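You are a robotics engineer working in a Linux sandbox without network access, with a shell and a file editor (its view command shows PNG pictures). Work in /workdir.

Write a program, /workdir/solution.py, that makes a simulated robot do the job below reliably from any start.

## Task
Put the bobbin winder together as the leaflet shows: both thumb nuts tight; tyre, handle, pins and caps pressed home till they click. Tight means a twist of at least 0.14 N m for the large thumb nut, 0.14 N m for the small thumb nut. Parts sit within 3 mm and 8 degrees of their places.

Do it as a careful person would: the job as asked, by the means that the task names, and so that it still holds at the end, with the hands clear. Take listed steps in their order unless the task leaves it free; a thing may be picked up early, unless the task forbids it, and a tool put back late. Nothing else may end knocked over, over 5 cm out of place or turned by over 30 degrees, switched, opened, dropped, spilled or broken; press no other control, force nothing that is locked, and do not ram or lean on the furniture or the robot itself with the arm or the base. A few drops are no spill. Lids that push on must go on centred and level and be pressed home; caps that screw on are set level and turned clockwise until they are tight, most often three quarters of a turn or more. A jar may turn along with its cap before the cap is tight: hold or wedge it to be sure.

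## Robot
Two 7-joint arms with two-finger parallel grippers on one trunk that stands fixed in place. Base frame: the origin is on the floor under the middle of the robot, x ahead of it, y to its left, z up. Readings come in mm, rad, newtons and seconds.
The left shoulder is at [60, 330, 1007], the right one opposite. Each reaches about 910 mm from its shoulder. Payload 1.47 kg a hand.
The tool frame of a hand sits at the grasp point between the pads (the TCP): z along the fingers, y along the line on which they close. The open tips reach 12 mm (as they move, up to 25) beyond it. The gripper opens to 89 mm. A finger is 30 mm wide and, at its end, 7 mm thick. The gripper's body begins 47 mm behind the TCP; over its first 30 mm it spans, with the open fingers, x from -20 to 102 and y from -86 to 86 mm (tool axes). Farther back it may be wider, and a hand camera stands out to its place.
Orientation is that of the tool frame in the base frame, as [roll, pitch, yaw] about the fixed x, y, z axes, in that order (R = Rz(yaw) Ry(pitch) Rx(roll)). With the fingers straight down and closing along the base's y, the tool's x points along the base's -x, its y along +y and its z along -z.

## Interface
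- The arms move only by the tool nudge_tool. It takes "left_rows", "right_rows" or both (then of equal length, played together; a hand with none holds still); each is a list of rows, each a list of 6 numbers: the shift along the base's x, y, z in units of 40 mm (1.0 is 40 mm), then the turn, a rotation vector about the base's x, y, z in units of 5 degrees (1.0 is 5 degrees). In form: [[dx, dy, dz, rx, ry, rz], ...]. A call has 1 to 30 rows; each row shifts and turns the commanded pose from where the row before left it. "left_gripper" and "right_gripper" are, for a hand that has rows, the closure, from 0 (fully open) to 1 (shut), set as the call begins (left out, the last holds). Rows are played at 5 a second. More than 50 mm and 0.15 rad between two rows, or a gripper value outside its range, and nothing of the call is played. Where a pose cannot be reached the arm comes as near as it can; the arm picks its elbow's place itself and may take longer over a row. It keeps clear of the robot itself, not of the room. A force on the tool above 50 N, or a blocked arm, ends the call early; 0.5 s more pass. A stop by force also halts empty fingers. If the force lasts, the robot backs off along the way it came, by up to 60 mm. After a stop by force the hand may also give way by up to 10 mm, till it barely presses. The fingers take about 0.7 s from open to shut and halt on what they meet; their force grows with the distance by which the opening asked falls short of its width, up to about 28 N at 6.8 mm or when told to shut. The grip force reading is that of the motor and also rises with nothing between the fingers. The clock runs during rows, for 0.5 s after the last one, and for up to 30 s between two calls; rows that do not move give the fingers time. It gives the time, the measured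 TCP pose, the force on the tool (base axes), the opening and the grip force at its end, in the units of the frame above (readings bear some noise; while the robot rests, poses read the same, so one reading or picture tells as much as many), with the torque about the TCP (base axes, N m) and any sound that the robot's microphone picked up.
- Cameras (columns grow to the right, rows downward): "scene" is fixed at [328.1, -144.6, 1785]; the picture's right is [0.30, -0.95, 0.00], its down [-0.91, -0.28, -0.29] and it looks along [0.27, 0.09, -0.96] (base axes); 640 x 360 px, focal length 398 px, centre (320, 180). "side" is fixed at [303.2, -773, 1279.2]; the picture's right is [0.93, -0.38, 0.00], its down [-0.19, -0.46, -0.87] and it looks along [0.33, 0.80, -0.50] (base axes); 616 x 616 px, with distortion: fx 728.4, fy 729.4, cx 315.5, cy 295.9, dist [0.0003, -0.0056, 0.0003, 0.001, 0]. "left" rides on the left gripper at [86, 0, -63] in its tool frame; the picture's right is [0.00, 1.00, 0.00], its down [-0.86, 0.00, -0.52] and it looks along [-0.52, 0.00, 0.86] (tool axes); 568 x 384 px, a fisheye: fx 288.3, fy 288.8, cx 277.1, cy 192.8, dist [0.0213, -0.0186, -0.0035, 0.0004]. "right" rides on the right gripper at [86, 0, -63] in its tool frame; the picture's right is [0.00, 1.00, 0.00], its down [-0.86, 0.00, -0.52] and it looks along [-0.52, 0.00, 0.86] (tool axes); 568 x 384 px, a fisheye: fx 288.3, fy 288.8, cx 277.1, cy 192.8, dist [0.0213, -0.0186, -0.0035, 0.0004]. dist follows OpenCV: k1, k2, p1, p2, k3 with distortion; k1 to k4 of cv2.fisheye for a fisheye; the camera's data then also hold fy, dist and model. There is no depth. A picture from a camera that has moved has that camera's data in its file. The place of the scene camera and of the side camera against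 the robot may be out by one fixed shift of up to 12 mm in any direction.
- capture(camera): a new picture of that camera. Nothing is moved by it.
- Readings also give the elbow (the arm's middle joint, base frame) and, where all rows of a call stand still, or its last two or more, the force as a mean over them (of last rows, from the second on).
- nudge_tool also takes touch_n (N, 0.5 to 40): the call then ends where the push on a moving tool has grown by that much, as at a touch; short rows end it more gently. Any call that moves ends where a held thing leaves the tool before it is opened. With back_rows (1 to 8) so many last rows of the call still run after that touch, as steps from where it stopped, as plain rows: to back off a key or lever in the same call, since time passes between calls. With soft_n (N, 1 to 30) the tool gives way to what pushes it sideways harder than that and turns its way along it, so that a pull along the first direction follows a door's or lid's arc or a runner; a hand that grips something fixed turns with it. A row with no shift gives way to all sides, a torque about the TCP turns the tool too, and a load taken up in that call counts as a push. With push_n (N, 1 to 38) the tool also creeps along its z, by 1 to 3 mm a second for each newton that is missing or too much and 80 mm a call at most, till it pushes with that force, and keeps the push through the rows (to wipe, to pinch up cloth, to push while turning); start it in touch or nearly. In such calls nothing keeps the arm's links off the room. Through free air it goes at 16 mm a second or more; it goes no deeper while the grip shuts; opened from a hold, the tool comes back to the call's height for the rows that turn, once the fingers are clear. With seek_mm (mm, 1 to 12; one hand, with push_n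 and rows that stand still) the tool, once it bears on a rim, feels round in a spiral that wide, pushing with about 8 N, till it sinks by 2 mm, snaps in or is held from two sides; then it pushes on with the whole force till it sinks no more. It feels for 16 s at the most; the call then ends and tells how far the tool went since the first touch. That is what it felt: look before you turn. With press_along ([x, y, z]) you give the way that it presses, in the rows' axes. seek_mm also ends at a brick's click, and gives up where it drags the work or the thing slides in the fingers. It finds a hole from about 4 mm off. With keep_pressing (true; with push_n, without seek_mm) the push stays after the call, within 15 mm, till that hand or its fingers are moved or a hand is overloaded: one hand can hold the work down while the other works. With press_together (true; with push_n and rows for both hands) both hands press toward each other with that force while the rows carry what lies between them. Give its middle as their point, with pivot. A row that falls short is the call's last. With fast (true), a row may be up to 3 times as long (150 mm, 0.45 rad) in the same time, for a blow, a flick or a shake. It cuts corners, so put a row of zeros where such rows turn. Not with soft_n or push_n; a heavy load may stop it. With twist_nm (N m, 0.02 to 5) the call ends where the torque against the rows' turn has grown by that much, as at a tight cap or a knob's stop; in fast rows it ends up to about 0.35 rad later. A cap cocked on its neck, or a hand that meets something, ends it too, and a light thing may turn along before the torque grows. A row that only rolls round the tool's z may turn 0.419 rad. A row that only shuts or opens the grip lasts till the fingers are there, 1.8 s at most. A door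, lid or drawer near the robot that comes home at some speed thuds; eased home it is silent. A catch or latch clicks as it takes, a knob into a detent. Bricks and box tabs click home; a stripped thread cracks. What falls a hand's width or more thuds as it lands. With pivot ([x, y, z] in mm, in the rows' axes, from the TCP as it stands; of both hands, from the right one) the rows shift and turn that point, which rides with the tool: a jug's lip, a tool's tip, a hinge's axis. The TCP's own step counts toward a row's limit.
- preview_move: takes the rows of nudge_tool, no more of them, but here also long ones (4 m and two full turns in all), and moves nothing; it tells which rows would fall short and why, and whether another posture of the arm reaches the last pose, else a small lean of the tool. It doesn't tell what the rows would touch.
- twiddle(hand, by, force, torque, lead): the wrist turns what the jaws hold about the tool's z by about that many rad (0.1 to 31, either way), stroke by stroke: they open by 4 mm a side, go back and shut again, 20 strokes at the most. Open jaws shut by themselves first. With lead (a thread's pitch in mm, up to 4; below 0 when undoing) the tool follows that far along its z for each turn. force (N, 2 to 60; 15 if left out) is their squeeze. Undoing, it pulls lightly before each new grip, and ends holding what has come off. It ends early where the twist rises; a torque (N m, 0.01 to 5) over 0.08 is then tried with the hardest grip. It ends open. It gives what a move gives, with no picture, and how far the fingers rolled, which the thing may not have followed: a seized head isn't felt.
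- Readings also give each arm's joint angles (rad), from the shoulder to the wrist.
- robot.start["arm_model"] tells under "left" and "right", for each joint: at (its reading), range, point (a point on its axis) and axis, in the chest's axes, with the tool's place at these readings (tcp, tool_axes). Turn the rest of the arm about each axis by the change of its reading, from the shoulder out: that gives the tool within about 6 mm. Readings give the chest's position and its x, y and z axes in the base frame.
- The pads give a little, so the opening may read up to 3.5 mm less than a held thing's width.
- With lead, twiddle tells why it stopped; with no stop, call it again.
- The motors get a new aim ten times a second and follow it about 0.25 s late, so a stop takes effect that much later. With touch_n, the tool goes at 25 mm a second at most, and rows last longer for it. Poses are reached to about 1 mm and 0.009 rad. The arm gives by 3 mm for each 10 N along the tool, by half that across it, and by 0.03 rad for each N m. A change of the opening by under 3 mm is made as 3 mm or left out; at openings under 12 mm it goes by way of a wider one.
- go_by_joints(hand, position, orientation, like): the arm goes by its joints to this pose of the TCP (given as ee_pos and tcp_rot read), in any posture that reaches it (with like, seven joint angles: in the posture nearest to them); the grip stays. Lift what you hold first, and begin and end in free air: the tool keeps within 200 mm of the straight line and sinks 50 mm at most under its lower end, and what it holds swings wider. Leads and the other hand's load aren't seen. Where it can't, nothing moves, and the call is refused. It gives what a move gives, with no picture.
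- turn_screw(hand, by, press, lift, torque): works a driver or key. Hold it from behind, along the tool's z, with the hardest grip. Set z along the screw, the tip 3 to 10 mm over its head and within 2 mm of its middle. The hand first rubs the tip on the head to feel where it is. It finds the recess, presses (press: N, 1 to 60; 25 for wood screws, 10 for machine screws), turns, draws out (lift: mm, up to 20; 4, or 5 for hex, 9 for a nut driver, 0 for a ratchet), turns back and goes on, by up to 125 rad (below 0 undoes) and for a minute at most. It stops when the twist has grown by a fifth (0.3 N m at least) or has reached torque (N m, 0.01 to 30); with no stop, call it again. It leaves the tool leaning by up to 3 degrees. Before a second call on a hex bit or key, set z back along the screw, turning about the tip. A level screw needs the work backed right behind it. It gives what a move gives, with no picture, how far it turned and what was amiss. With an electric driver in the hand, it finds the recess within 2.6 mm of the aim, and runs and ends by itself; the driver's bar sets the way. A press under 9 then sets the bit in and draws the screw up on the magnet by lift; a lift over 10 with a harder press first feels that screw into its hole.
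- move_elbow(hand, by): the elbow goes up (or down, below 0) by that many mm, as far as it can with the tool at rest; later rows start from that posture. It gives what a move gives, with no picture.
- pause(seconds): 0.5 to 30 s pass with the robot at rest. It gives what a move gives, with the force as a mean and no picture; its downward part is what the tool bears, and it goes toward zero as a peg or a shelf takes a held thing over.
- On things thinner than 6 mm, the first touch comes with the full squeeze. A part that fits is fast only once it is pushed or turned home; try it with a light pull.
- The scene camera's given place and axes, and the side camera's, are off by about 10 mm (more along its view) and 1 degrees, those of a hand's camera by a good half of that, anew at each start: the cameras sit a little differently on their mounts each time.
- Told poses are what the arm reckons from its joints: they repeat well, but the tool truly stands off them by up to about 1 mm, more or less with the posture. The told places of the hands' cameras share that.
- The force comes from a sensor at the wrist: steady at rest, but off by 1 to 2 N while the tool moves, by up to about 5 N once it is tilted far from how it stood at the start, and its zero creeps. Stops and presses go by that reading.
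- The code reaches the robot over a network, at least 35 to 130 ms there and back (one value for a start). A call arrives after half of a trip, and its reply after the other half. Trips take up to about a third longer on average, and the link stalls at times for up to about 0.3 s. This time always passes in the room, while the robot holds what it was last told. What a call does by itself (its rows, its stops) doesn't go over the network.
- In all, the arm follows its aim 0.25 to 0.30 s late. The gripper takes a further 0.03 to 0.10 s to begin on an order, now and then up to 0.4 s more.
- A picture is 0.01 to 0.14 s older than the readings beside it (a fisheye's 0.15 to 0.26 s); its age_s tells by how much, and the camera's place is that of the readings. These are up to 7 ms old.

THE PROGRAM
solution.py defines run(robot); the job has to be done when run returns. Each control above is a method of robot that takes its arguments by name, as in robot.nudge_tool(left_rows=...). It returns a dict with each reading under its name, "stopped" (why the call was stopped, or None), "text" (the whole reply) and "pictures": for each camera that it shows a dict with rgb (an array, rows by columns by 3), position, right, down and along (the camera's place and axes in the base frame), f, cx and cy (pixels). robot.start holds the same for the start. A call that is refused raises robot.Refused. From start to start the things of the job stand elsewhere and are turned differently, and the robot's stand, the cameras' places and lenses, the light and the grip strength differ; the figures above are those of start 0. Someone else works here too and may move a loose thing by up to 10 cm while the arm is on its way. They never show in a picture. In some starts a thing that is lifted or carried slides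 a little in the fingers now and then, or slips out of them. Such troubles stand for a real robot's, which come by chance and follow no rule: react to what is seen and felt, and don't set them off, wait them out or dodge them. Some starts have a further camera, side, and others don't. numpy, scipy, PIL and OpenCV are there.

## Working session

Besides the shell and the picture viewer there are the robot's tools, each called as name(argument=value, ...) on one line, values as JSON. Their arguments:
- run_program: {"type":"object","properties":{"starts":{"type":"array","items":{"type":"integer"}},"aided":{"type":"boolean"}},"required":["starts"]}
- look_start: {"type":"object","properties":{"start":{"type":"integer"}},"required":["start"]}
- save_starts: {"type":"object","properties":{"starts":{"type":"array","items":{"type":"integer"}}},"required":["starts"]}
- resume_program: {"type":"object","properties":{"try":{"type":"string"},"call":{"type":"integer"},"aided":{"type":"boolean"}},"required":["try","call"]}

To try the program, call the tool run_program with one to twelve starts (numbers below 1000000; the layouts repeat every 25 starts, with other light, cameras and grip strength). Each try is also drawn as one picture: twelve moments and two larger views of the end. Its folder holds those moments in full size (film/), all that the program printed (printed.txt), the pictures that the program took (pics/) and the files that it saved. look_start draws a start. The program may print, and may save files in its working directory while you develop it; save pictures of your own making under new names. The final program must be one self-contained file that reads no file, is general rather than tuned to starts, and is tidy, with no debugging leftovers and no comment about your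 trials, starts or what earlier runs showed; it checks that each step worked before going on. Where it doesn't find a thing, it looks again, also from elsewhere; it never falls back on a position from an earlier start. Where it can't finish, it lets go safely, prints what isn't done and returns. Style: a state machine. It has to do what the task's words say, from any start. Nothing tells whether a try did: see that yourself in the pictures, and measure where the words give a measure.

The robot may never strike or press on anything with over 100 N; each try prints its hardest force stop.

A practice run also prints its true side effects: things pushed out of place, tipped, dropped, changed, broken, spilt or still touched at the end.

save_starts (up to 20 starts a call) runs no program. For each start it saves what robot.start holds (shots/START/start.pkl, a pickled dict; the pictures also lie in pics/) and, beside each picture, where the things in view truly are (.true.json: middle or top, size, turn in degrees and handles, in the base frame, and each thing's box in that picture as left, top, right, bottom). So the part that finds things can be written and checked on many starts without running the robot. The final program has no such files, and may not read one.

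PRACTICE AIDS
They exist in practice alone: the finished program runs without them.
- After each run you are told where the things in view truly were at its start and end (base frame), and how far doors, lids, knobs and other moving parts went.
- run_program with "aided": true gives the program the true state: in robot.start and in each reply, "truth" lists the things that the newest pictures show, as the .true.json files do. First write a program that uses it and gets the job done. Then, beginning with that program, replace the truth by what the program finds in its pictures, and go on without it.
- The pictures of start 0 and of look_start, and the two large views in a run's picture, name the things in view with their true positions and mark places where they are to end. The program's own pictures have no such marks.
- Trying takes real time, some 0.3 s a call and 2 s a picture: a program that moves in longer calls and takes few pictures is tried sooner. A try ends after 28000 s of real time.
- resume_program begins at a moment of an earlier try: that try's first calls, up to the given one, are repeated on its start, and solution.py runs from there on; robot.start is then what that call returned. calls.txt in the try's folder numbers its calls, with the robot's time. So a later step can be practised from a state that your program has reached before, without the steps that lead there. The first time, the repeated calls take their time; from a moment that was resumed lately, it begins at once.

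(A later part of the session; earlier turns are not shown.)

```bash
cd /workdir; cat src/s35_base.py src/s40_kin.py src/s45_room.py
```

```text
from s30_view import *
# ----------------------------------------------------------------------------
# The winder's base: its gold line tells where a camera is
# ----------------------------------------------------------------------------

BASE_HALF = np.array([60.0, 120.0])
BASE_THICK = 16.0
LINE_HALF = np.array([53.8, 113.73])


def gold_line():
    """Points along the straight stretches of the line, and their tangents, in the frame of the base's top."""
    points, tangents = [], []
    for axis, count in ((0, 22), (1, 46)):
        along = np.eye(3)[axis]
        for side in (1, -1):
            spots = np.linspace(-1, 1, count)[:, None] * (LINE_HALF[axis] - 9) * along
            points.append(spots + side * LINE_HALF[1 - axis] * np.eye(3)[1 - axis])
            tangents.append(np.tile(along, (count, 1)))
    return np.concatenate(points), np.concatenate(tangents)


LINE_POINTS, LINE_TANGENTS = gold_line()


def goldness(rgb):
    tone = np.log(rgb.astype(np.float32) + 25)
    return tone[..., 0] + tone[..., 1] - 1.5 * tone[..., 2]


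def ground_grid(x_range, y_range, z, cell):
    """Points of a level grid; rows run along x, columns along y."""
    x, y = np.arange(*x_range, cell), np.arange(*y_range, cell)
    return np.stack(np.broadcast_arrays(x[:, None], y[None, :], float(z)), -1)


def search_base(views, z):
    """A rough pose of the base's top from the line in these views, and how well the line stands out there."""
    cell = 2.0
    grid = ground_grid((350, 1000), (-500, 500), z, cell)
    votes, dark, count = (np.zeros(grid.shape[:2], np.float32) for _ in range(3))
    for view in views:
        uv = view.project(grid)
        usable = sample(view.usable(), uv) == 255
        gold = cv2.GaussianBlur(goldness(view.rgb), (0, 0), 0.7)
        ridge = cv2.morphologyEx(gold, cv2.MORPH_TOPHAT, np.ones((7, 7), np.uint8))
        votes += np.clip(sample(cv2.dilate(ridge, np.ones((3, 3), np.uint8)), uv) - 0.12, 0, 0.35) * usable
        colour = sample(cv2.blur(view.rgb, (5, 5)), uv).astype(np.float32) + 10
        dark += (np.ptp(colour, axis=2) < 0.17 * colour.max(2)) * (colour.max(2) < 150) * usable
        count += usable
    votes = cv2.GaussianBlur(votes / np.maximum(count, 1), (0, 0), 1.2)
    dark /= np.maximum(count, 1)
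    middle = int(135 / cell)
    best = (-np.inf, None)
    for yaw in range(-90, 90, 2):
        masks = np.zeros((2, 2 * middle + 1, 2 * middle + 1), np.float32)
        corners = np.array([[1, 1], [1, -1], [-1, -1], [-1, 1]]) * LINE_HALF
        for mask, size, thickness in ((masks[0], 1.0, 1), (masks[1], 0.85, -1)):
            outline = (corners * size @ turn([0, 0, yaw])[:2, :2].T)[:, ::-1] / cell + middle
            cv2.drawContours(mask, [np.round(outline).astype(np.int32)], 0, 1.0, thickness)
            mask /= mask.sum()
        score = cv2.filter2D(votes, -1, masks[0] - masks[1]) * cv2.filter2D(dark + 0.1, -1, masks[1])
        spot = np.unravel_index(score.argmax(), score.shape)
        if score[spot] > best[0]:
            best = (score[spot], Pose(grid[spot], turn([0, 0, yaw])))
    return best[1], best[0]


def trace_line(view, base, reach, eye=None):
    """Finds the line near where it is expected: which points were found, their pixel places and normals."""
    points = base.out(LINE_POINTS)
    uv = view.project(points, eye)
    along = unit(view.project(points + LINE_TANGENTS @ base.rot.T, eye) - uv)
    normals = np.c_[-along[:, 1], along[:, 0]]
    steps = np.arange(-reach - 4, reach + 4.1, 0.5)
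    lines = uv[:, None] + normals[:, None] * steps[:, None]
    gold = goldness(view.rgb)
    value = sum(sample(gold, lines + shift * along[:, None]) for shift in (-2, 0, 2)) / 3
    value = ndimage.gaussian_filter1d(value, 1.5, axis=1)
    ridge = value[:, 8:-8] - np.maximum(value[:, :-16], value[:, 16:])
    rows, peak = np.arange(len(uv)), ridge.argmax(1) + 8
    before, here, after = (value[rows, peak + k] for k in (-1, 0, 1))
    fine = np.clip(0.5 * (before - after) / np.minimum(before - 2 * here + after, -1e-9), -1, 1)
    found = uv + normals * (steps[peak] + 0.5 * fine)[:, None]
    good = (ridge.max(1) > 0.13) & (sample(view.usable(), found[None])[0] == 255)
    return good, found[good], normals[good]


def line_misses(view, base, eye, traced):
    good, found, normals = traced
    return ((view.project(base.out(LINE_POINTS[good]), eye) - found) * normals).sum(1)


def base_in_view(view, base, reaches=(9, 4, 2), sure=(1.5, 0.25)):
    """The base's pose as this one view sees it, and on how many points of the line that rests."""
    shift, pivot = np.zeros(6), view.eye.p

    def moved(x):
        return base.turned(turn(x[3:]), pivot).shifted(x[:3])

    misses = np.zeros(0)
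    for reach in reaches:
        traced = trace_line(view, moved(shift), reach)
        softness = 0.1 * reach
        shift = least_squares(lambda x: np.r_[line_misses(view, moved(x), view.eye, traced) / softness,
                                              x / np.repeat(sure, 3)], shift, loss='cauchy', max_nfev=12).x
        misses = line_misses(view, moved(shift), view.eye, traced)
    return moved(shift), int((np.abs(misses) < 0.4).sum())


def calibrate(views, base, height=None):
    """The camera's seat on its hand and the base's pose, from views in which the line is seen from many sides.

    The views alone tell the base's height poorly, so it may be given as it was felt.
    """
    def unpack(x):
        return Pose(x[:3], turn(x[3:6])), Pose(x[6:9], turn([0, 0, x[9]]))

    x = np.r_[np.zeros(6), base.p, heading(base.rot[:, 0])]
    for reach in (22, 12, 6, 4):
        seat, base = unpack(x)
        traced = [trace_line(view, base, reach, view.told @ seat) for view in views]

        def misses(y):
            seat, base = unpack(y)
            lines = [line_misses(view, base, view.told @ seat, line) for view, line in zip(views, traced)]
            return np.r_[np.concatenate(lines) / max(0.15 * reach, 0.8), y[:3] / 6, y[3:6] / 0.7]

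        x = least_squares(misses, x, loss='cauchy', max_nfev=15).x
    base = unpack(x)[1]
    seen = [base_in_view(view.correct(x[:6]), base, (4, 2, 2), (4, 1.5)) for view in views]
    pairs = [(view, pose.inverse() @ view.eye) for view, (pose, count) in zip(views, seen) if count > 45]

    def gaps(y):
        seat, base = unpack(y)
        rows = [y[:3] / 6, y[3:6] / 0.7, [0 if height is None else (y[8] - height) / 0.1]]
        for view, eye in pairs:
            told, true = view.told @ seat, base @ eye
            rows += [(told.p - true.p) / 0.4, rotvec_of(told.rot @ true.rot.T) / 0.1]
        return np.concatenate(rows)

    answer = least_squares(gaps, x, loss='soft_l1', f_scale=2.0)
    trusted = len(pairs) >= 4 and np.median(np.abs(answer.fun)) < 1.6
    return answer.x[:6], unpack(answer.x)[1], trusted


def colour_cast(views, base):
    """The hue in which these views show the black of the base."""
    points = base.out(ground_grid((-45, 45), (-105, 105), 0, 5).reshape(-1, 3))
    pixels = [sample(view.rgb, view.project(points)[None])[0][view.shows(points)] for view in views]
    return hue_of(np.median(np.concatenate(pixels), 0))
from s10_geom import *
# ----------------------------------------------------------------------------
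# The arm's joints
# ----------------------------------------------------------------------------


def spin(angles, axis):
    """Rotation matrices about the y (1) or z (2) axis, for angles in rad."""
    angles = np.asarray(angles, float)
    i, j = (2, 0) if axis == 1 else (0, 1)
    rot = np.zeros(angles.shape + (3, 3))
    rot[..., axis, axis] = 1
    rot[..., i, i] = rot[..., j, j] = np.cos(angles)
    rot[..., j, i] = np.sin(angles)
    rot[..., i, j] = -np.sin(angles)
    return rot


class Kinematics:
    """Forward and closed-form inverse kinematics of one arm."""

    UPPER = np.array([52.5, 0.0, 293.0])
    FORE = np.array([-77.5, 0.0, 342.5])
    HAND = np.array([-76.0, 0.0, 246.8])
    TOOL = np.diag([-1.0, -1.0, 1.0])
    SPAN = 640.0

    def __init__(self, model, chest):
        self.shoulder = np.array(model['point'][0]) + chest
        self.sense = np.array([np.sign(model['axis'][0][2]), 1.0] * 4)[:7]
        self.limits = np.array(model['range'])

    def azimuth(self, point):
        return heading(point - self.shoulder)

    def stretch(self, p, rot):
        """How far the wrist has to be from the shoulder at least."""
        z = rot[..., 2]
        back = p - self.HAND[2] * z - self.shoulder
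        along = (back * z).sum(-1)
        aside = np.sqrt(np.maximum((back * back).sum(-1) - along ** 2, 0))
        return np.hypot(along, aside + self.HAND[0])

    def forward(self, q):
        """The tool's pose, the elbow and the wrist."""
        a = q * self.sense
        rot = spin(a[0], 2) @ spin(a[1], 1) @ spin(a[2], 2)
        elbow = self.shoulder + rot @ self.UPPER
        rot = rot @ spin(a[3], 1)
        wrist = elbow + rot @ self.FORE
        rot = rot @ spin(a[4], 2) @ spin(a[5], 1)
        return Pose(wrist + rot @ self.HAND, rot @ spin(a[6], 2) @ self.TOOL), elbow, wrist

    def postures(self, pose):
        """Joint angles that reach the pose, with their elbows and wrists."""
        a7 = np.tile(np.radians(np.arange(-166.0, 167.0, 2.0)), 2)
        side = np.repeat([1.0, -1.0], len(a7) // 2)
        r6 = pose.rot @ self.TOOL @ spin(-a7, 2)
        reach = pose.p - r6 @ self.HAND - self.shoulder
        far = np.linalg.norm(reach, axis=1)
        upper, fore = norm(self.UPPER), norm(self.FORE)
        bend = np.arccos(np.clip((far ** 2 - upper ** 2 - fore ** 2) / (2 * upper * fore), -1, 1))
        a4 = bend + np.arctan2(self.UPPER[0], self.UPPER[2]) - np.arctan2(self.FORE[0], self.FORE[2])
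        r4 = spin(a4, 1)
        local = unit(self.UPPER + r4 @ self.FORE)
        local_y = np.broadcast_to(level(90), local.shape)
        local_frame = np.stack([local, local_y, cross(local, local_y)], -1)
        forearm = np.einsum('nij,ni->nj', local_frame, r4[:, :, 2])
        out = unit(reach)
        left = unit(cross(UP, out))
        high = cross(out, left)
        axis6 = r6[:, :, 1]
        c, s = (axis6 * high).sum(1) * forearm[:, 2], -(axis6 * left).sum(1) * forearm[:, 2]
        ratio = -(axis6 * out).sum(1) * forearm[:, 0] / (np.hypot(c, s) + 1e-9)
        swivel = np.arctan2(s, c) + side * np.arccos(np.clip(ratio, -1, 1))
        y = left * np.cos(swivel)[:, None] + high * np.sin(swivel)[:, None]
        r3 = np.stack([out, y, cross(out, y)], -1) @ local_frame.transpose(0, 2, 1)
        wrist = (r3 @ r4).transpose(0, 2, 1) @ r6
        a5 = np.arctan2(-wrist[:, 0, 1], wrist[:, 1, 1])
        a6 = np.arctan2(-wrist[:, 2, 0], wrist[:, 2, 2])
        flip = np.where((r3[:, :2, 2] * out[:, :2]).sum(1) < 0, -1.0, 1.0)
        a1 = np.arctan2(flip * r3[:, 1, 2], flip * r3[:, 0, 2])
        a2 = flip * np.arccos(np.clip(r3[:, 2, 2], -1, 1))
        a3 = np.arctan2(flip * r3[:, 2, 1], -flip * r3[:, 2, 0])
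        q = np.stack([a1, a2, a3, a4, a5, a6, a7], 1) * self.sense
        good = (far < self.SPAN + 6) & (np.abs(ratio) <= 1)
        good &= ((q > self.limits[:, 0] + 0.15) & (q < self.limits[:, 1] - 0.15)).all(1)
        return q[good], (self.shoulder + r3 @ self.UPPER)[good], (self.shoulder + reach)[good], swivel[good]

    def posture(self, pose, floor):
        """The most comfortable posture (elbow up, wrist above the floor) and its strain, or None."""
        q, elbow, wrist, swivel = self.postures(pose)
        if not len(q):
            return None, np.inf
        strain = (wrap(np.degrees(swivel)) / 50) ** 2 + (q[:, 4] / 1.6) ** 2
        strain += (np.maximum(np.abs(q[:, 6]) - 2.2, 0) / 0.5) ** 2 + (np.maximum(0.8 - q[:, 3], 0) / 0.25) ** 2
        strain += 100 * (np.minimum(elbow[:, 2] - 60, wrist[:, 2]) < floor)
        best = int(strain.argmin())
        return (q[best], strain[best]) if strain[best] < 8 else (None, np.inf)
from s35_base import *
from s40_kin import *
# ----------------------------------------------------------------------------
# The room as a map of heights, and the hand as a cloud of points
# ----------------------------------------------------------------------------

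BOARD_HALF = np.array([130.0, 120.0])
BOARD_THICK = 8.0
PEG, SOCKET = rod(3.5, 7, 0.8), tube(3, 8, 12)
BOSS = Shape([(0, 0), (6, 0), (6, 8), (2.5, 8), (2.5, 14), (0, 14)])
BOARD_PEGS = (
    {(-95, -85): BOSS, (-95, -25): BOSS, (-95, 30): PEG, (-20, -70): BOSS, (-20, 0): PEG,
     (75, -70): SOCKET, (75, 0): PEG, (75, 70): SOCKET},
    {(-95, 87): PEG, (-95, 25): PEG, (-95, -89): PEG, (-25, 87): PEG, (-25, 25): PEG, (65, -48): PEG},
)


@dataclass(eq=False)
class Body:
    """A turned thing in the room; a part of the kit has a kind, and a wheel also the direction of its crank."""

    shape: Shape
    centre: np.ndarray
    axis: np.ndarray
    kind: Kind = None
    crank: np.ndarray = None

    @property
    def foot(self):
        return self.centre - self.axis * self.shape.height / 2

    def moved(self, pose):
        crank = None if self.crank is None else pose.rot @ self.crank
        return Body(self.shape, pose.out(self.centre), pose.rot @ self.axis, self.kind, crank)

    def crank_pin(self):
        centre = self.foot + CRANK_RADIUS * self.crank + (WHEEL_FACE + CRANK_PIN.height / 2) * self.axis
        return Body(CRANK_PIN, centre, self.axis)

    def points(self):
        points = place(self.shape.skin, self.centre, self.axis)
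        return points if self.crank is None else np.r_[points, self.crank_pin().points()]


def standing(shape, pose, spot, lift=0.0, kind=None):
    """A body that stands at this spot of a level frame."""
    return Body(shape, pose.out([*spot, lift + shape.height / 2]), UP, kind)


def disc_kernel(radius):
    return cv2.getStructuringElement(cv2.MORPH_ELLIPSE, (2 * int(radius) + 1,) * 2)


class Relief:
    """Heights on a millimetre grid round a place."""

    def __init__(self, middle, half, floor):
        self.corner, self.floor = np.round(np.asarray(middle[:2]) - half), floor
        self.heights = np.full((2 * np.broadcast_to(half, 2)).astype(int), floor, np.float32)
        self.grown = {}

    def cells(self, points):
        index = (points[..., :2] - self.corner + 0.5).astype(np.int32)
        return (np.clip(index[..., 0], 0, self.heights.shape[0] - 1),
                np.clip(index[..., 1], 0, self.heights.shape[1] - 1))

    def add_points(self, points):
        np.maximum.at(self.heights, self.cells(points), points[:, 2].astype(np.float32))
        return self

    def add_plate(self, top, half):
        corners = top.out(rectangle(half))
        mask = np.zeros(self.heights.shape, np.uint8)
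        cv2.fillConvexPoly(mask, np.round((corners[:, :2] - self.corner)[:, ::-1] * 16).astype(np.int32), 1, shift=4)
        self.heights[mask > 0] = np.maximum(self.heights[mask > 0], top.p[2])

    def under(self, points, margin=0):
        """The greatest height within this margin of each point; the least, for a margin below 0."""
        if margin not in self.grown:
            self.grown[margin] = (cv2.dilate if margin >= 0 else cv2.erode)(self.heights, disc_kernel(abs(margin)))
        return self.grown[margin][self.cells(points)]

    def gap(self, points, margin):
        """How far the lowest of these points (along the last axis but one) stays above the heights."""
        return (points[..., 2] - self.under(points, margin)).min(-1)


class Room:
    """All that is known of the work place."""

    def __init__(self, base):
        self.base = base
        self.table = base.p[2] - BASE_THICK
        self.boards = []        # (pose of the top, pegs)
        self.bulky = np.zeros((0, 3))
        self.front = -np.inf    # where the table ends toward the robot
        self.loose = []
        self.fixtures = [standing(shape, base, spot) for spot, shape in FIXTURES.items()]
        self.fitted = {}        # step: body

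    def mounted(self):
        return self.fixtures + list(self.fitted.values())

    def move_base(self, base):
        for body in self.mounted():
            vars(body).update(vars(body.moved(base @ self.base.inverse())))
        self.base = base

    def pegs(self):
        return [standing(shape, top, spot) for top, pegs in self.boards for spot, shape in pegs.items()]

    def rims(self):
        """The corners of the rectangles that the base and the boards show."""
        rims = [self.base.out(rectangle(half, z)) for half, z in ((LINE_HALF, 0), (BASE_HALF, 0), (BASE_HALF, -BASE_THICK))]
        return rims + [top.out(rectangle(BOARD_HALF, z)) for top, _ in self.boards for z in (0, -BOARD_THICK)]

    def ground(self, middle, half):
        """The table with the boards and the base's plate."""
        relief = Relief(middle, half, self.table)
        for top, _ in self.boards:
            relief.add_plate(top, BOARD_HALF)
        relief.add_plate(self.base, BASE_HALF)
        return relief

    def relief(self, middle, half=280, without=()):
        relief = self.ground(middle, half)
        inside = (np.abs(self.bulky[:, :2] - middle[:2]) < half).all(1)
        for shift in itertools.product((0, 1), (0, 1), (0,)):
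            relief.add_points(self.bulky[inside] + shift)
        for body in self.mounted() + self.pegs() + self.loose:
            if body not in without and (np.abs(body.centre[:2] - middle[:2]) < half).all():
                relief.add_points(body.points())
        return relief

    def overview(self):
        return self.relief(self.base.p, np.array([450, 850]))


def prism(outline, half, spacing):
    """Points on a prism: its outline (n x 2) gives the last two coordinates, and it spans +-half in the first."""
    outline = np.array(outline, float)
    rim = np.concatenate([np.linspace(a, b, int(np.ceil(norm(b - a) / spacing)), endpoint=False)
                          for a, b in zip(outline, np.roll(outline, -1, 0))])
    grid = np.stack(np.meshgrid(*(np.arange(lo, hi, spacing) for lo, hi in zip(rim.min(0), rim.max(0)))), -1)
    face = np.array([p for p in grid.reshape(-1, 2)
                     if cv2.pointPolygonTest(outline.astype(np.float32), tuple(p), True) > spacing / 2]).reshape(-1, 2)
    layers = np.linspace(-half, half, int(np.ceil(2 * half / spacing)) + 1)
    return np.concatenate([np.c_[np.full(len(rim), x), rim] for x in layers]
                          + [np.c_[np.full(len(face), x), face] for x in (-half, half)])


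PAD_HALF, PAD_LENGTH = 16.0, 38.0
FINGER = np.r_[prism([(0, 0), (7, 0), (7, -PAD_LENGTH), (0, -PAD_LENGTH)], PAD_HALF, 3.6),
               prism([(8, -8), (12, -8), (12, -PAD_LENGTH), (8, -PAD_LENGTH)], 11, 4.5)]
KNUCKLE = prism([(7, -38), (18, -38), (32, -60), (53, -72), (12, -72)], 17, 10)
HOUSING = np.concatenate([
    prism([(-26, -47), (26, -47), (38, -85), (38, -155), (-38, -155), (-38, -85)], 52, 14),
    prism([(-36, -84), (-59, -84), (-59, -122), (-36, -122)], 17, 12),
    prism([(78, -84), (101, -71), (111, -92), (89, -105), (38, -135), (38, -110)], 20, 10),
    prism([(-45, -155), (45, -155), (45, -290), (-45, -290)], 45, 30)])[:, [1, 0, 2]]


def hand_points(width):
    """Points of the fingers, and of the rest of the hand, in the tool's frame."""
    shift = np.array([0, width / 2, tip_reach(width)])
    fingers, knuckles = (np.r_[part + shift, (part + shift) * [1, -1, 1]] for part in (FINGER, KNUCKLE))
    return fingers, np.r_[knuckles, HOUSING]
```

```bash
cd /workdir; cat src/s50_find.py src/s60_arm.py src/s70_plan.py
```

```text
from s45_room import *
# ----------------------------------------------------------------------------
# Finding things on the table
# ----------------------------------------------------------------------------


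class Mosaic:
    """The table from above, put together from many views."""

    CELL = 2.0

    def __init__(self, views, room):
        x, y, _ = room.base.p
        self.grid = ground_grid((x - 330, x + 260), (y - 720, y + 720), room.table + BOARD_THICK, self.CELL)
        sums, weights = np.zeros(self.grid.shape[:2] + (5,)), np.zeros(self.grid.shape[:2])
        for view in views:
            uv = view.project(self.grid)
            steepness = (view.eye.p[2] - self.grid[..., 2]) / np.linalg.norm(view.eye.p - self.grid, axis=-1)
            shown = (sample(view.usable(), uv) == 255) & (steepness > 0.62)
            nearest = ndimage.distance_transform_edt(~shown, return_distances=False, return_indices=True)
            rgb = sample(cv2.blur(view.rgb, (2, 2)), uv + 0.5)[tuple(nearest)]
            tones = self._tones(rgb)
            oddness = np.linalg.norm(tones - self._tones(cv2.medianBlur(rgb, 23)), axis=2) / 0.2
            soft = cv2.GaussianBlur(tones, (0, 0), 1.0)
            slope = np.linalg.norm(cv2.morphologyEx(soft, cv2.MORPH_GRADIENT, np.ones((3, 3), np.uint8)), axis=2)
            layers = np.dstack([tones[..., :2] - view.cast, np.minimum(oddness, 1.5), slope, rgb.min(2) > GLARE])
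            weight = shown * steepness ** 40
            sums += weight[..., None] * layers
            weights += weight
        sums = (sums / (weights[..., None] + 1e-30)).astype(np.float32)
        self.known, self.hue = weights > 0, sums[..., :2]
        self.oddness, self.slope, self.glare = np.moveaxis(sums[..., 2:], 2, 0)

    @staticmethod
    def _tones(rgb):
        return np.dstack([hue_of(rgb), 0.5 * np.log(rgb.mean(2, dtype=np.float32) + 8)])

    def at(self, image, points):
        return sample(image, ((points[..., :2] - self.grid[0, 0, :2]) / self.CELL)[..., ::-1])

    def covered_by(self, top, half):
        return (np.abs(top.into(self.grid)[..., :2]) < half).all(-1)

    def board(self, side):
        """The top of the board on this side (a mask), or None."""
        wood = cv2.GaussianBlur((Colour.BOARD.likeness(self.hue) * side).astype(np.float32), (0, 0), 1.0)
        rim = np.array([[t, s][::way] for way in (1, -1) for s in (1, -1) for t in np.linspace(-0.9, 0.9, 30)])
        outward = np.trunc(rim)

        def contrast(x, reach):
            top = Pose(np.r_[x[:2], 0], turn([0, 0, x[2]]))
            rings = np.array([np.c_[rim * BOARD_HALF + step * outward, np.zeros(len(rim))] for step in (-reach, reach)])
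            inside, outside = self.at(wood, top.out(rings)).mean(1)
            return inside - outside

        mass = cv2.blur(wood, (int(2 * BOARD_HALF.min() / self.CELL),) * 2, borderType=cv2.BORDER_CONSTANT)
        middle = self.grid[np.unravel_index(mass.argmax(), mass.shape)]
        x = np.r_[middle[:2], 0]
        for reach, turning in ((20, 10), (12, 4), (6, 2), (4, 1), (3, 0.4), (3, 0.2)):
            steps = np.array(list(itertools.product(range(-2, 3), repeat=3))) * [2 * turning, 2 * turning, turning]
            scores = np.array([contrast(x + step, reach) for step in steps])
            x = x + steps[scores > scores.max() - 0.004].mean(0)
        return Pose(np.r_[x[:2], middle[2]], turn([0, 0, x[2]])) if contrast(x, 5) > 0.3 else None

    def top(self, room):
        """Where the table's top is bare, or bears only boards and parts."""
        plates = self.covered_by(room.base, BASE_HALF + 8)
        for top, _ in room.boards:
            plates |= self.covered_by(top, BOARD_HALF + 8)
        around = (cv2.dilate(plates.astype(np.uint8), disc_kernel(20)) > 0) & ~plates & self.known
        bare = np.linalg.norm(self.hue - np.median(self.hue[around], 0), axis=2) < 0.25
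        bare &= self.slope < 0.045 + np.median(self.slope[around])
        top = (plates | (bare | (Colour.RED.likeness(self.hue) > 0.6)) & self.known).astype(np.uint8)
        labels = ndimage.label(cv2.morphologyEx(top, cv2.MORPH_OPEN, disc_kernel(3)))[0]
        top = ndimage.binary_fill_holes(np.isin(labels, labels[plates & (labels > 0)])).astype(np.uint8)
        return cv2.morphologyEx(top, cv2.MORPH_CLOSE, disc_kernel(20)) > 0

    def peaks(self, kind, area, count):
        """Places in the area that stand out in the colours of this kind."""
        likeness = np.max([0.5 * self.glare] + [colour.likeness(self.hue) for colour in kind.colours], 0)
        plain = kind.shape.radius < 20
        score = likeness * (np.maximum(self.oddness - 0.25, 0) if plain else 1.0) * area
        score = cv2.GaussianBlur(score.astype(np.float32), (0, 0), max(0.5 * kind.shape.radius, 4) / self.CELL)
        tops = (score == cv2.dilate(score, disc_kernel(5))) & (score > 0.025)
        return self.grid[tops][np.argsort(-score[tops])[:count]]


def map_room(mosaic, room):
    """Enters the boards, the table's edge and the bulky things; gives the area where parts may lie."""
    aside = room.base.into(mosaic.grid)[..., 1]
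    boards = zip((mosaic.board(aside > 0), mosaic.board(aside < 0)), BOARD_PEGS)
    room.boards = [(top, pegs) for top, pegs in boards if top is not None]
    top = mosaic.top(room)
    room.front = float(np.median(mosaic.grid[top.argmax(0), 0, 0][top.any(0)]))
    beyond = ~top & mosaic.known & (mosaic.grid[..., 0] > room.front + 40)
    beyond = cv2.morphologyEx(beyond.astype(np.uint8), cv2.MORPH_OPEN, disc_kernel(5)) > 0
    depth = ndimage.distance_transform_edt(~top) * mosaic.CELL
    room.bulky = np.c_[mosaic.grid[beyond][:, :2], room.table + np.minimum(6 + 1.9 * depth[beyond], 320)]
    return (cv2.dilate(top.astype(np.uint8), disc_kernel(6)) > 0) & ~beyond


@cache
def attitudes(kind):
    """Directions of the axis in which a loose part of this kind may be found, by families."""
    shape, families = kind.shape, []
    for tilt in shape.rests:
        if kind.reversible and tilt > 91:
            continue
        if 0 < tilt < 180:
            span = 180 if kind.reversible and tilt > 89 else 360
            yaws = np.linspace(0, span, int(np.ceil(np.radians(span) * shape.size / 4)), endpoint=False)
            families.append([level(yaw) * sind(tilt) + UP * cosd(tilt) for yaw in yaws])
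        else:
            lean = min(28, np.degrees(np.arctan(BOARD_THICK / shape.radius)))
            families.append([UP * cosd(tilt)])
            families.append([level(yaw) * sind(lean) + UP * cosd(tilt - lean) for yaw in range(0, 360, 45)])
    return families


def patches_at(views, room, point, half, count=4):
    """Cut-outs from the nearest views, in which the edges of the base and of the boards do not count."""
    showing = [view for view in views if view.shows(point[None])[0]]
    patches = [Patch(view, point, half) for view in sorted(showing, key=lambda view: norm(view.eye.p - point))[:count]]
    for patch in patches:
        patch.ignore(room.rims())
    return patches


@dataclass(eq=False)
class Sighting:
    body: Body
    match: float
    colour: float
    score: float


def unrest(body, ground):
    """By how many mm the body misses lying at rest on the ground, be it too deep or without support."""
    points = body.points()[::5]
    clearance = points[:, 2] - ground.under(points, 2)
    offsets = (points - body.centre - body.shape.balance * body.axis)[:, :2]
    sides = offsets @ np.array([level(a)[:2] for a in range(0, 360, 45)]).T > 2.5
    floating = np.where(sides, clearance[:, None], np.inf).min(0).max()
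    return max(floating, -(points[:, 2] - ground.under(points, -4)).min(), 0)


def sighting(kind, patches, fit, ground, trust):
    """Weighs a fit by its outline, its colour, and by whether the body would rest there."""
    flip = -1 if kind.reversible and fit.axis[2] < 0 else 1
    body = Body(kind.shape, fit.centre, flip * fit.axis, kind)
    colour = colour_share(kind, patches, fit)
    doubt = np.clip(0.22 * (unrest(body, ground) - 1.0), 0, 0.55)
    return Sighting(body, fit.match, colour, trust * (fit.evidence + 6) * min(colour / 0.35, 1) * (1 - doubt))


def laid_flat(shape, fit, table):
    """The nearest pose in which the shape lies on the table, or a whole number of boards above it."""
    tilt = min(shape.rests, key=lambda tilt: abs(tilt - angle(fit.axis, UP)))
    axis = level(heading(fit.axis)) * sind(tilt) + UP * cosd(tilt)
    boards = max(np.round((fit.centre[2] - shape.depth(axis) - table) / BOARD_THICK), 0)
    return Fit(np.r_[fit.centre[:2], table + boards * BOARD_THICK + shape.depth(axis)], axis)


def settle(kind, patches, starts, ground):
    """The best sighting that these rough fits lead to, free or laid flat."""
    found = []
    for start in starts:
        free = refine(kind.shape, patches, start, (2.0, 1.4, 1.0, 0.8))
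        flat = refine(kind.shape, patches, laid_flat(kind.shape, free, ground.floor), (1.4, 1.0, 0.8), (3, 3, 0.25), 0.1)
        found += [sighting(kind, patches, free, ground, 0.9), sighting(kind, patches, flat, ground, 1.0)]
    return max(found, key=lambda seen: seen.score, default=None)


def sight(kind, patches, spot, reach, ground):
    """The best sighting of this kind with its bulk within reach of the spot, or None."""
    shape, steps = kind.shape, np.linspace(-reach, reach, 2 * int(reach / 2) + 1)
    lifts = np.arange(ground.under(spot, -12), ground.under(spot, 12) + 10, 4)[:8]
    shifts = np.array(list(itertools.product(spot[0] + steps, spot[1] + steps, lifts)))

    def rough(axis):
        centres = shifts + UP * shape.depth(axis) - shape.balance * axis * [1, 1, 0]
        scores = scan(shape, patches, centres, axis)
        return Fit(centres[scores.argmax()], axis, evidence=scores.max() / len(patches))

    starts = []
    for family in attitudes(kind):
        fits = sorted(map(rough, family), key=lambda fit: -fit.evidence)
        starts += fits[:1] + [fit for fit in fits if angle(fit.axis, fits[0].axis) > 120][:1]
    least = max(0.6 * max(start.evidence for start in starts), 2)
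    return settle(kind, patches, [start for start in starts if start.evidence > least], ground)


def overlap(first, second):
    """Whether two bodies claim the same room, more than by touching."""
    if norm(first.centre - second.centre) > first.shape.size + second.shape.size:
        return False
    for a, b in ((first, second), (second, first)):
        offsets = a.points()[::11] - b.centre
        along = offsets @ b.axis
        aside = np.sqrt(np.maximum((offsets ** 2).sum(1) - along ** 2, 0))
        if np.mean(aside < b.shape.girth(along, 1.0)) > 0.25:
            return True
    return False


def find_parts(views, mosaic, area, room, kinds):
    """Sightings of these kinds (one for each entry, as far as they are found), no two in one place."""
    ground = room.relief(room.base.p, np.array([400, 800]), without=room.loose)
    groups = [[Sighting(body, 1, 1, np.inf)] for body in room.mounted()]
    found = []
    for kind in dict.fromkeys(kinds):
        reach = 8 + 0.15 * kind.shape.height
        for spot in mosaic.peaks(kind, area, 22):
            patches = patches_at(views, room, spot, kind.shape.size + abs(kind.shape.balance) + reach + 16)
            if len(patches) > 1:
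                found.append(sight(kind, patches, spot, reach, ground))
    for seen in sorted((seen for seen in found if seen and seen.score > 5), key=lambda seen: -seen.score):
        group = next((group for group in groups if overlap(group[0].body, seen.body)), None)
        groups.append([seen]) if group is None else group.append(seen)
    groups = groups[len(room.mounted()):]
    table = [[next((seen for seen in group if seen.body.kind is kind), None) for kind in kinds] for group in groups]
    gains = np.array([[0 if seen is None else seen.score for seen in row] for row in table]).reshape(-1, len(kinds))
    return [table[row][col] for row, col in zip(*linear_sum_assignment(-gains)) if gains[row, col] > 0], groups
from s50_find import *
# ----------------------------------------------------------------------------
# One arm
# ----------------------------------------------------------------------------

CAMERA = np.array([86.0, 0.0, -63.0])
SIGHT = np.array([-0.517, 0.0, 0.856])
LINK_FLOOR = 85.0
STILL = np.zeros(6)


class Setback(Exception):
    """A move did not work out as planned."""


class Arm:
    """An arm with its latest readings, its camera, and the part that it holds (in the tool's frame)."""

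    def __init__(self, robot, side):
        self.robot, self.side = robot, side
        self.sign = 1 if side == 'left' else -1
        self.joints = Kinematics(robot.start['arm_model'][side], np.array(robot.start['chest position']))
        self.home = Pose(self.joints.shoulder + [340, self.sign * 150, 15], hand_frame(self.sign * 20, 0))
        self.mount = np.zeros(6)
        self.offset = np.zeros(3)   # from this arm's own reckoning to the room's
        self.held = None
        self.read(robot.start)

    def read(self, reply):
        def value(name):
            return np.array(reply[f'{self.side}_{name}'], float)

        self.pose = Pose(value('ee_pos') + self.offset, Rotation.from_euler('xyz', value('tcp_rot')).as_matrix())
        self.angles, self.force, self.torque = value('joint angles'), value('wrist_force'), value('torque')
        self.width, self.squeeze = float(value('gripper_width')), float(value('grip_force'))
        self.stopped, self.text = reply.get('stopped'), reply.get('text', '')

    def call(self, control, **arguments):
        try:
            self.read(getattr(self.robot, control)(**arguments))
        except self.robot.Refused as refusal:
            raise Setback(f'the {self.side} arm refused a move: {refusal}') from refusal

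    def play(self, rows, width=None, **options):
        """Plays rows of shifts (mm) and turns (degrees)."""
        options[f'{self.side}_rows'] = (np.array(rows) / [40, 40, 40, 5, 5, 5]).tolist()
        if width is not None:
            options[f'{self.side}_gripper'] = float(np.clip(1 - width / OPEN, 0, 1))
        self.call('nudge_tool', **options)

    def shift(self, by, rotvec=(0, 0, 0), pace=25.0, turn_pace=7.0, **options):
        count = int(np.clip(np.ceil(max(norm(by) / pace, norm(rotvec) / turn_pace)), 1, 30))
        self.play([np.r_[by, rotvec] / count] * count, **options)

    def glide(self, pose, **options):
        """Goes to the pose in a straight line."""
        self.shift(pose.p - self.pose.p, rotvec_of(pose.rot @ self.pose.rot.T), **options)

    def swing(self, pose, angles):
        self.call('go_by_joints', hand=self.side, position=(pose.p - self.offset).tolist(), like=angles.tolist(),
                  orientation=Rotation.from_matrix(pose.rot).as_euler('xyz').tolist())

    def open_to(self, width):
        if abs(self.width - width) > 1.5:
            self.play([STILL], width)

    def shut(self):
        self.play([STILL], 0)

    def rest(self):
        self.call('pause', seconds=0.5)

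    def look(self):
        self.rest()
        picture = self.robot.capture(camera=self.side)['pictures'][self.side]
        picture = {**picture, 'position': picture['position'] + self.offset}
        return View(picture, self.pose, self.width).correct(self.mount)

    def is_at(self, pose, within=3.0):
        return norm(pose.p - self.pose.p) < within and norm(rotvec_of(pose.rot @ self.pose.rot.T)) < within

    def cloud(self):
        """Points of the hand and of what it holds, in the tool's frame."""
        carried = [] if self.held is None else [self.held.points()[::15]]
        return np.concatenate([*hand_points(self.width), *carried])

    def posture(self, pose, room):
        return self.joints.posture(pose, room.table + LINK_FLOOR)

    def travel(self, pose, room):
        """Goes to a pose in free air: straight up if need be, across by the joints, and straight down."""
        relief, cloud = room.overview(), self.cloud()
        for lift in (0, 25, 50, 80, 120):
            ends = [end.shifted(UP * (lift + max(30 - relief.gap(end.out(cloud), 12), 0))) for end in (self.pose, pose)]
            legs = self._legs(ends[0], self.angles, ends[1], room, lambda p: relief.gap(p.out(cloud), 12) > 20)
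            if legs:
                break
        else:
            raise Setback(f'the {self.side} arm finds no free way')
        if not self.is_at(ends[0]):
            self.glide(ends[0])
        for stop, angles in legs:
            self.swing(stop, angles)
            if self.stopped:
                raise Setback(f'the {self.side} arm was stopped on its way: {self.stopped}')
        if not self.is_at(pose, 1.5):
            self.glide(pose)

    def _legs(self, start, angles, end, room, is_free, splits=2):
        """Stops on a way by the joints that sags little and stays free, or None."""
        goal = self.posture(end, room)[0]
        if goal is None:
            return None
        shares = np.linspace(0, 1, 25)
        path = [self.joints.forward(angles + share * (goal - angles))[0] for share in shares]
        path = [p.shifted((1 - share) * (start.p - path[0].p)) for p, share in zip(path, shares)]
        sag = min(start.p[2], end.p[2]) - min(p.p[2] for p in path)
        stray = max(norm(p.p - start.p - share * (end.p - start.p)) for p, share in zip(path, shares))
        if sag < 35 and stray < 150 and all(map(is_free, path)):
            return [(end, goal)]
        if not splits:
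            return None
        middle = Pose(np.r_[(start.p[:2] + end.p[:2] + 2 * path[12].p[:2]) / 4, max(start.p[2], end.p[2]) + 10],
                      path[12].rot)
        first = self._legs(start, angles, middle, room, is_free, splits - 1)
        second = first and self._legs(middle, first[-1][1], end, room, is_free, splits - 1)
        return second and first + second


def aimed(point, rot, distance):
    """The tool's pose that has this point in the middle of its camera's picture."""
    return Pose(point - rot @ (CAMERA + distance * SIGHT), rot)
from s60_arm import *
# ----------------------------------------------------------------------------
# Choosing a grip
# ----------------------------------------------------------------------------

LEANS = np.r_[0:61:5, 70:121:10, 135]
SPINS = np.arange(0, 360, 7.5)
SPIN_ROTS = spin(np.radians(SPINS), 2)
HOVER = 45.0
PRESS_START = 4.0


@dataclass(eq=False)
class Grip:
    """The tool's pose in a part's own frame, with the jaws closing across the part's axis."""

    tool: Pose
    width: float
    cost: float
    gaps: tuple = ((4.0, 0.0), (2.5, 1.0))  # room beside each open jaw, and what it costs to have so little


def covered(ends, half, depth):
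    """The length of a stretch (two points, across the pad and back from its tip) that lies on the pad."""
    low, high = 0.0, 1.0
    for a, b, least, most in zip(ends[0], ends[1], (-half, depth), (half, PAD_LENGTH - 8)):
        first, second = sorted((bound - a) / (b - a + 1e-9) for bound in (least, most))
        low, high = max(low, first), min(high, second)
    return max(high - low, 0) * norm(ends[1] - ends[0])


@cache
def grips_of(kind):
    """The ways in which the pads can lie on this kind of part."""
    shape, grips = kind.shape, []
    band = np.array(kind.band) - shape.height / 2
    radius = np.hypot(*shape.skin[:, :2].T)
    width = 2 * radius[(shape.skin[:, 2] > band[0] + 0.05) & (shape.skin[:, 2] < band[1] - 0.05)].max()
    proud = shape.skin[np.abs(shape.skin[:, 1]) > width / 2 + 0.4][::3]
    tip = tip_reach(width)
    for lean, aside, depth in itertools.product(np.unique(np.r_[LEANS, -LEANS]), range(-12, 13, 4),
                                                (1.5, 3, 4.5, 6, 8, 11)):
        rot = hand_frame(0, lean)
        tool = Pose(UP * band.mean() - rot @ [aside, 0, tip - depth], rot)
        ends = tool.into(band[:, None] * UP)
        hold = covered(np.c_[ends[:, 0], tip - ends[:, 2]], PAD_HALF - 2, 1.5)
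        others = tool.into(proud)
        if hold < min(2.0, 0.5 * np.ptp(band)) or np.any((np.abs(others[:, 0]) < PAD_HALF + 1.5)
                                                         & (others[:, 2] < tip + 1.5)):
            continue
        share = hold / min(np.ptp(band), 12)
        grips.append(Grip(tool, width, 4 * max(1 - share, 0) ** 2 + (aside / 16) ** 2 + 4 * np.exp(-depth / 2.0)))
    return grips


@cache
def presses_of(kind):
    """Poses with the lower edge of the finger tips a little above the middle of the face that takes the push."""
    height, width = kind.push_face
    point = UP * (height - kind.shape.height / 2 + PRESS_START)
    frames = [(lean, hand_frame(0, lean)) for lean in range(-40, 41, 5)]
    return [Grip(Pose(point - rot @ [-PAD_HALF * np.sign(lean), 0, tip_reach(width)], rot), width, 0.0, ((0.0, 0.0),))
            for lean, rot in frames]


@dataclass(eq=False)
class Stance:
    """A pose of the tool at a part, and how wide the jaws may open there."""

    pose: Pose
    opening: float
    cost: float


class Stances:
    """All ways to set an arm's hand round a body, by grip and by spin about the body's axis.

    `costs` begins as an estimate that is never too high; `settle` puts the true cost in its place.
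    """

    KEYS = np.array([[x, y, 0] for x in (-PAD_HALF, 0, PAD_HALF) for y in (2.5, 9.5)])

    def __init__(self, arm, room, body, relief, grips=None, hover=HOVER):
        self.arm, self.room, self.relief, self.hover = arm, room, relief, hover
        self.grips = grips or grips_of(body.kind)
        self.own = Relief(body.centre, 150, 0).add_points(body.points())
        frames = np.array([*across(body.axis), body.axis]).T @ SPIN_ROTS
        self.rots = np.einsum('sij,gjk->gsik', frames, np.array([grip.tool.rot for grip in self.grips]))
        self.places = body.centre + np.einsum('sij,gj->gsi', frames, np.array([grip.tool.p for grip in self.grips]))
        lean = np.degrees(np.arccos(np.clip(-self.rots[..., 2, 2], -1, 1)))
        stretch = np.maximum(*(arm.joints.stretch(self.places + UP * up, self.rots) for up in (0, hover)))
        self.costs = (lean / 35) ** 2 + (self.rots[..., 2, 1] / 0.25) ** 2 * (abs(body.axis[2]) < 0.99)
        self.costs += (np.maximum(stretch - arm.joints.SPAN + 25, 0) / 18) ** 2
        self.costs[(lean > 62) | (stretch > arm.joints.SPAN)] = np.inf
        width = self.grips[0].width
        keys = self.KEYS + [0, width / 2, tip_reach(width)]
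        keys = np.r_[keys, keys * [1, -1, 1], [[101, 20, -71], [101, -20, -71], [111, 0, -92]]]
        live = np.isfinite(self.costs)
        points = self.places[live][:, None] + keys @ self.rots[live].transpose(0, 2, 1)
        self.costs[live] += np.where(relief.gap(points, 1) > 0.8, 0, np.inf)
        self.settled = {}

    def settle(self, index):
        if index not in self.settled:
            pose = Pose(self.places[index], self.rots[index])
            opening, cost = self._fit_hand(pose, self.grips[index[0]])
            if np.isfinite(cost):
                cost += 0.4 * max(self.arm.posture(pose.shifted(UP * up), self.room)[1] for up in (0, self.hover))
            self.costs[index] += cost
            self.settled[index] = Stance(pose, opening, self.costs[index])
        return self.settled[index]

    def best(self):
        """The cheapest stance, or None."""
        while np.isfinite(self.costs.min()):
            index = np.unravel_index(self.costs.argmin(), self.costs.shape)
            if index in self.settled:
                return self.settled[index]
            self.settle(index)
        return None

    def _fit_hand(self, pose, grip):
        """The best opening for coming straight down round the body, and a cost for how tight that is."""
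        width = grip.width
        shut = pose.out(hand_points(width)[0])
        for gap, cost in grip.gaps:
            fingers, rest = (pose.out(points) for points in hand_points(width + 2 * gap))
            swept = np.r_[fingers, shut]
            if (self.relief.gap(swept, 1) > 0.8 and self.relief.gap(rest, 6) > 4
                    and self.own.gap(fingers, 1) > 0.5 and self.own.gap(rest, 3) > 2):
                cost += 1.5 * (self.relief.gap(swept, 2) < 0.8) + 0.8 * (self.relief.gap(swept, 4) < 0.8)
                cost += 0.5 * (self.relief.gap(swept, 1) < 1.6) + 1.0 * (self.relief.gap(rest, 12) < 9)
                return width + 2 * gap, cost
        return width, np.inf


@dataclass(eq=False)
class Carry:
    """A plan to take a body and set it down, with the same grip."""

    arm: Arm
    grip: Grip
    take: Stance
    put: Stance
    cost: float


def best_carry(takes, puts, limit=np.inf):
    """The cheapest grip that serves at both ends, or None."""
    own = np.array([grip.cost for grip in takes.grips])
    totals = own + takes.costs.min(1) + puts.costs.min(1)
    while totals.min() < limit:
        row = int(totals.argmin())
        indices = [(row, int(end.costs[row].argmin())) for end in (takes, puts)]
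        known = all(index in end.settled for end, index in zip((takes, puts), indices))
        take, put = (end.settle(index) for end, index in zip((takes, puts), indices))
        if known:
            return Carry(takes.arm, takes.grips[row], take, put, totals[row])
        totals[row] = own[row] + takes.costs[row].min() + puts.costs[row].min()
    return None
```

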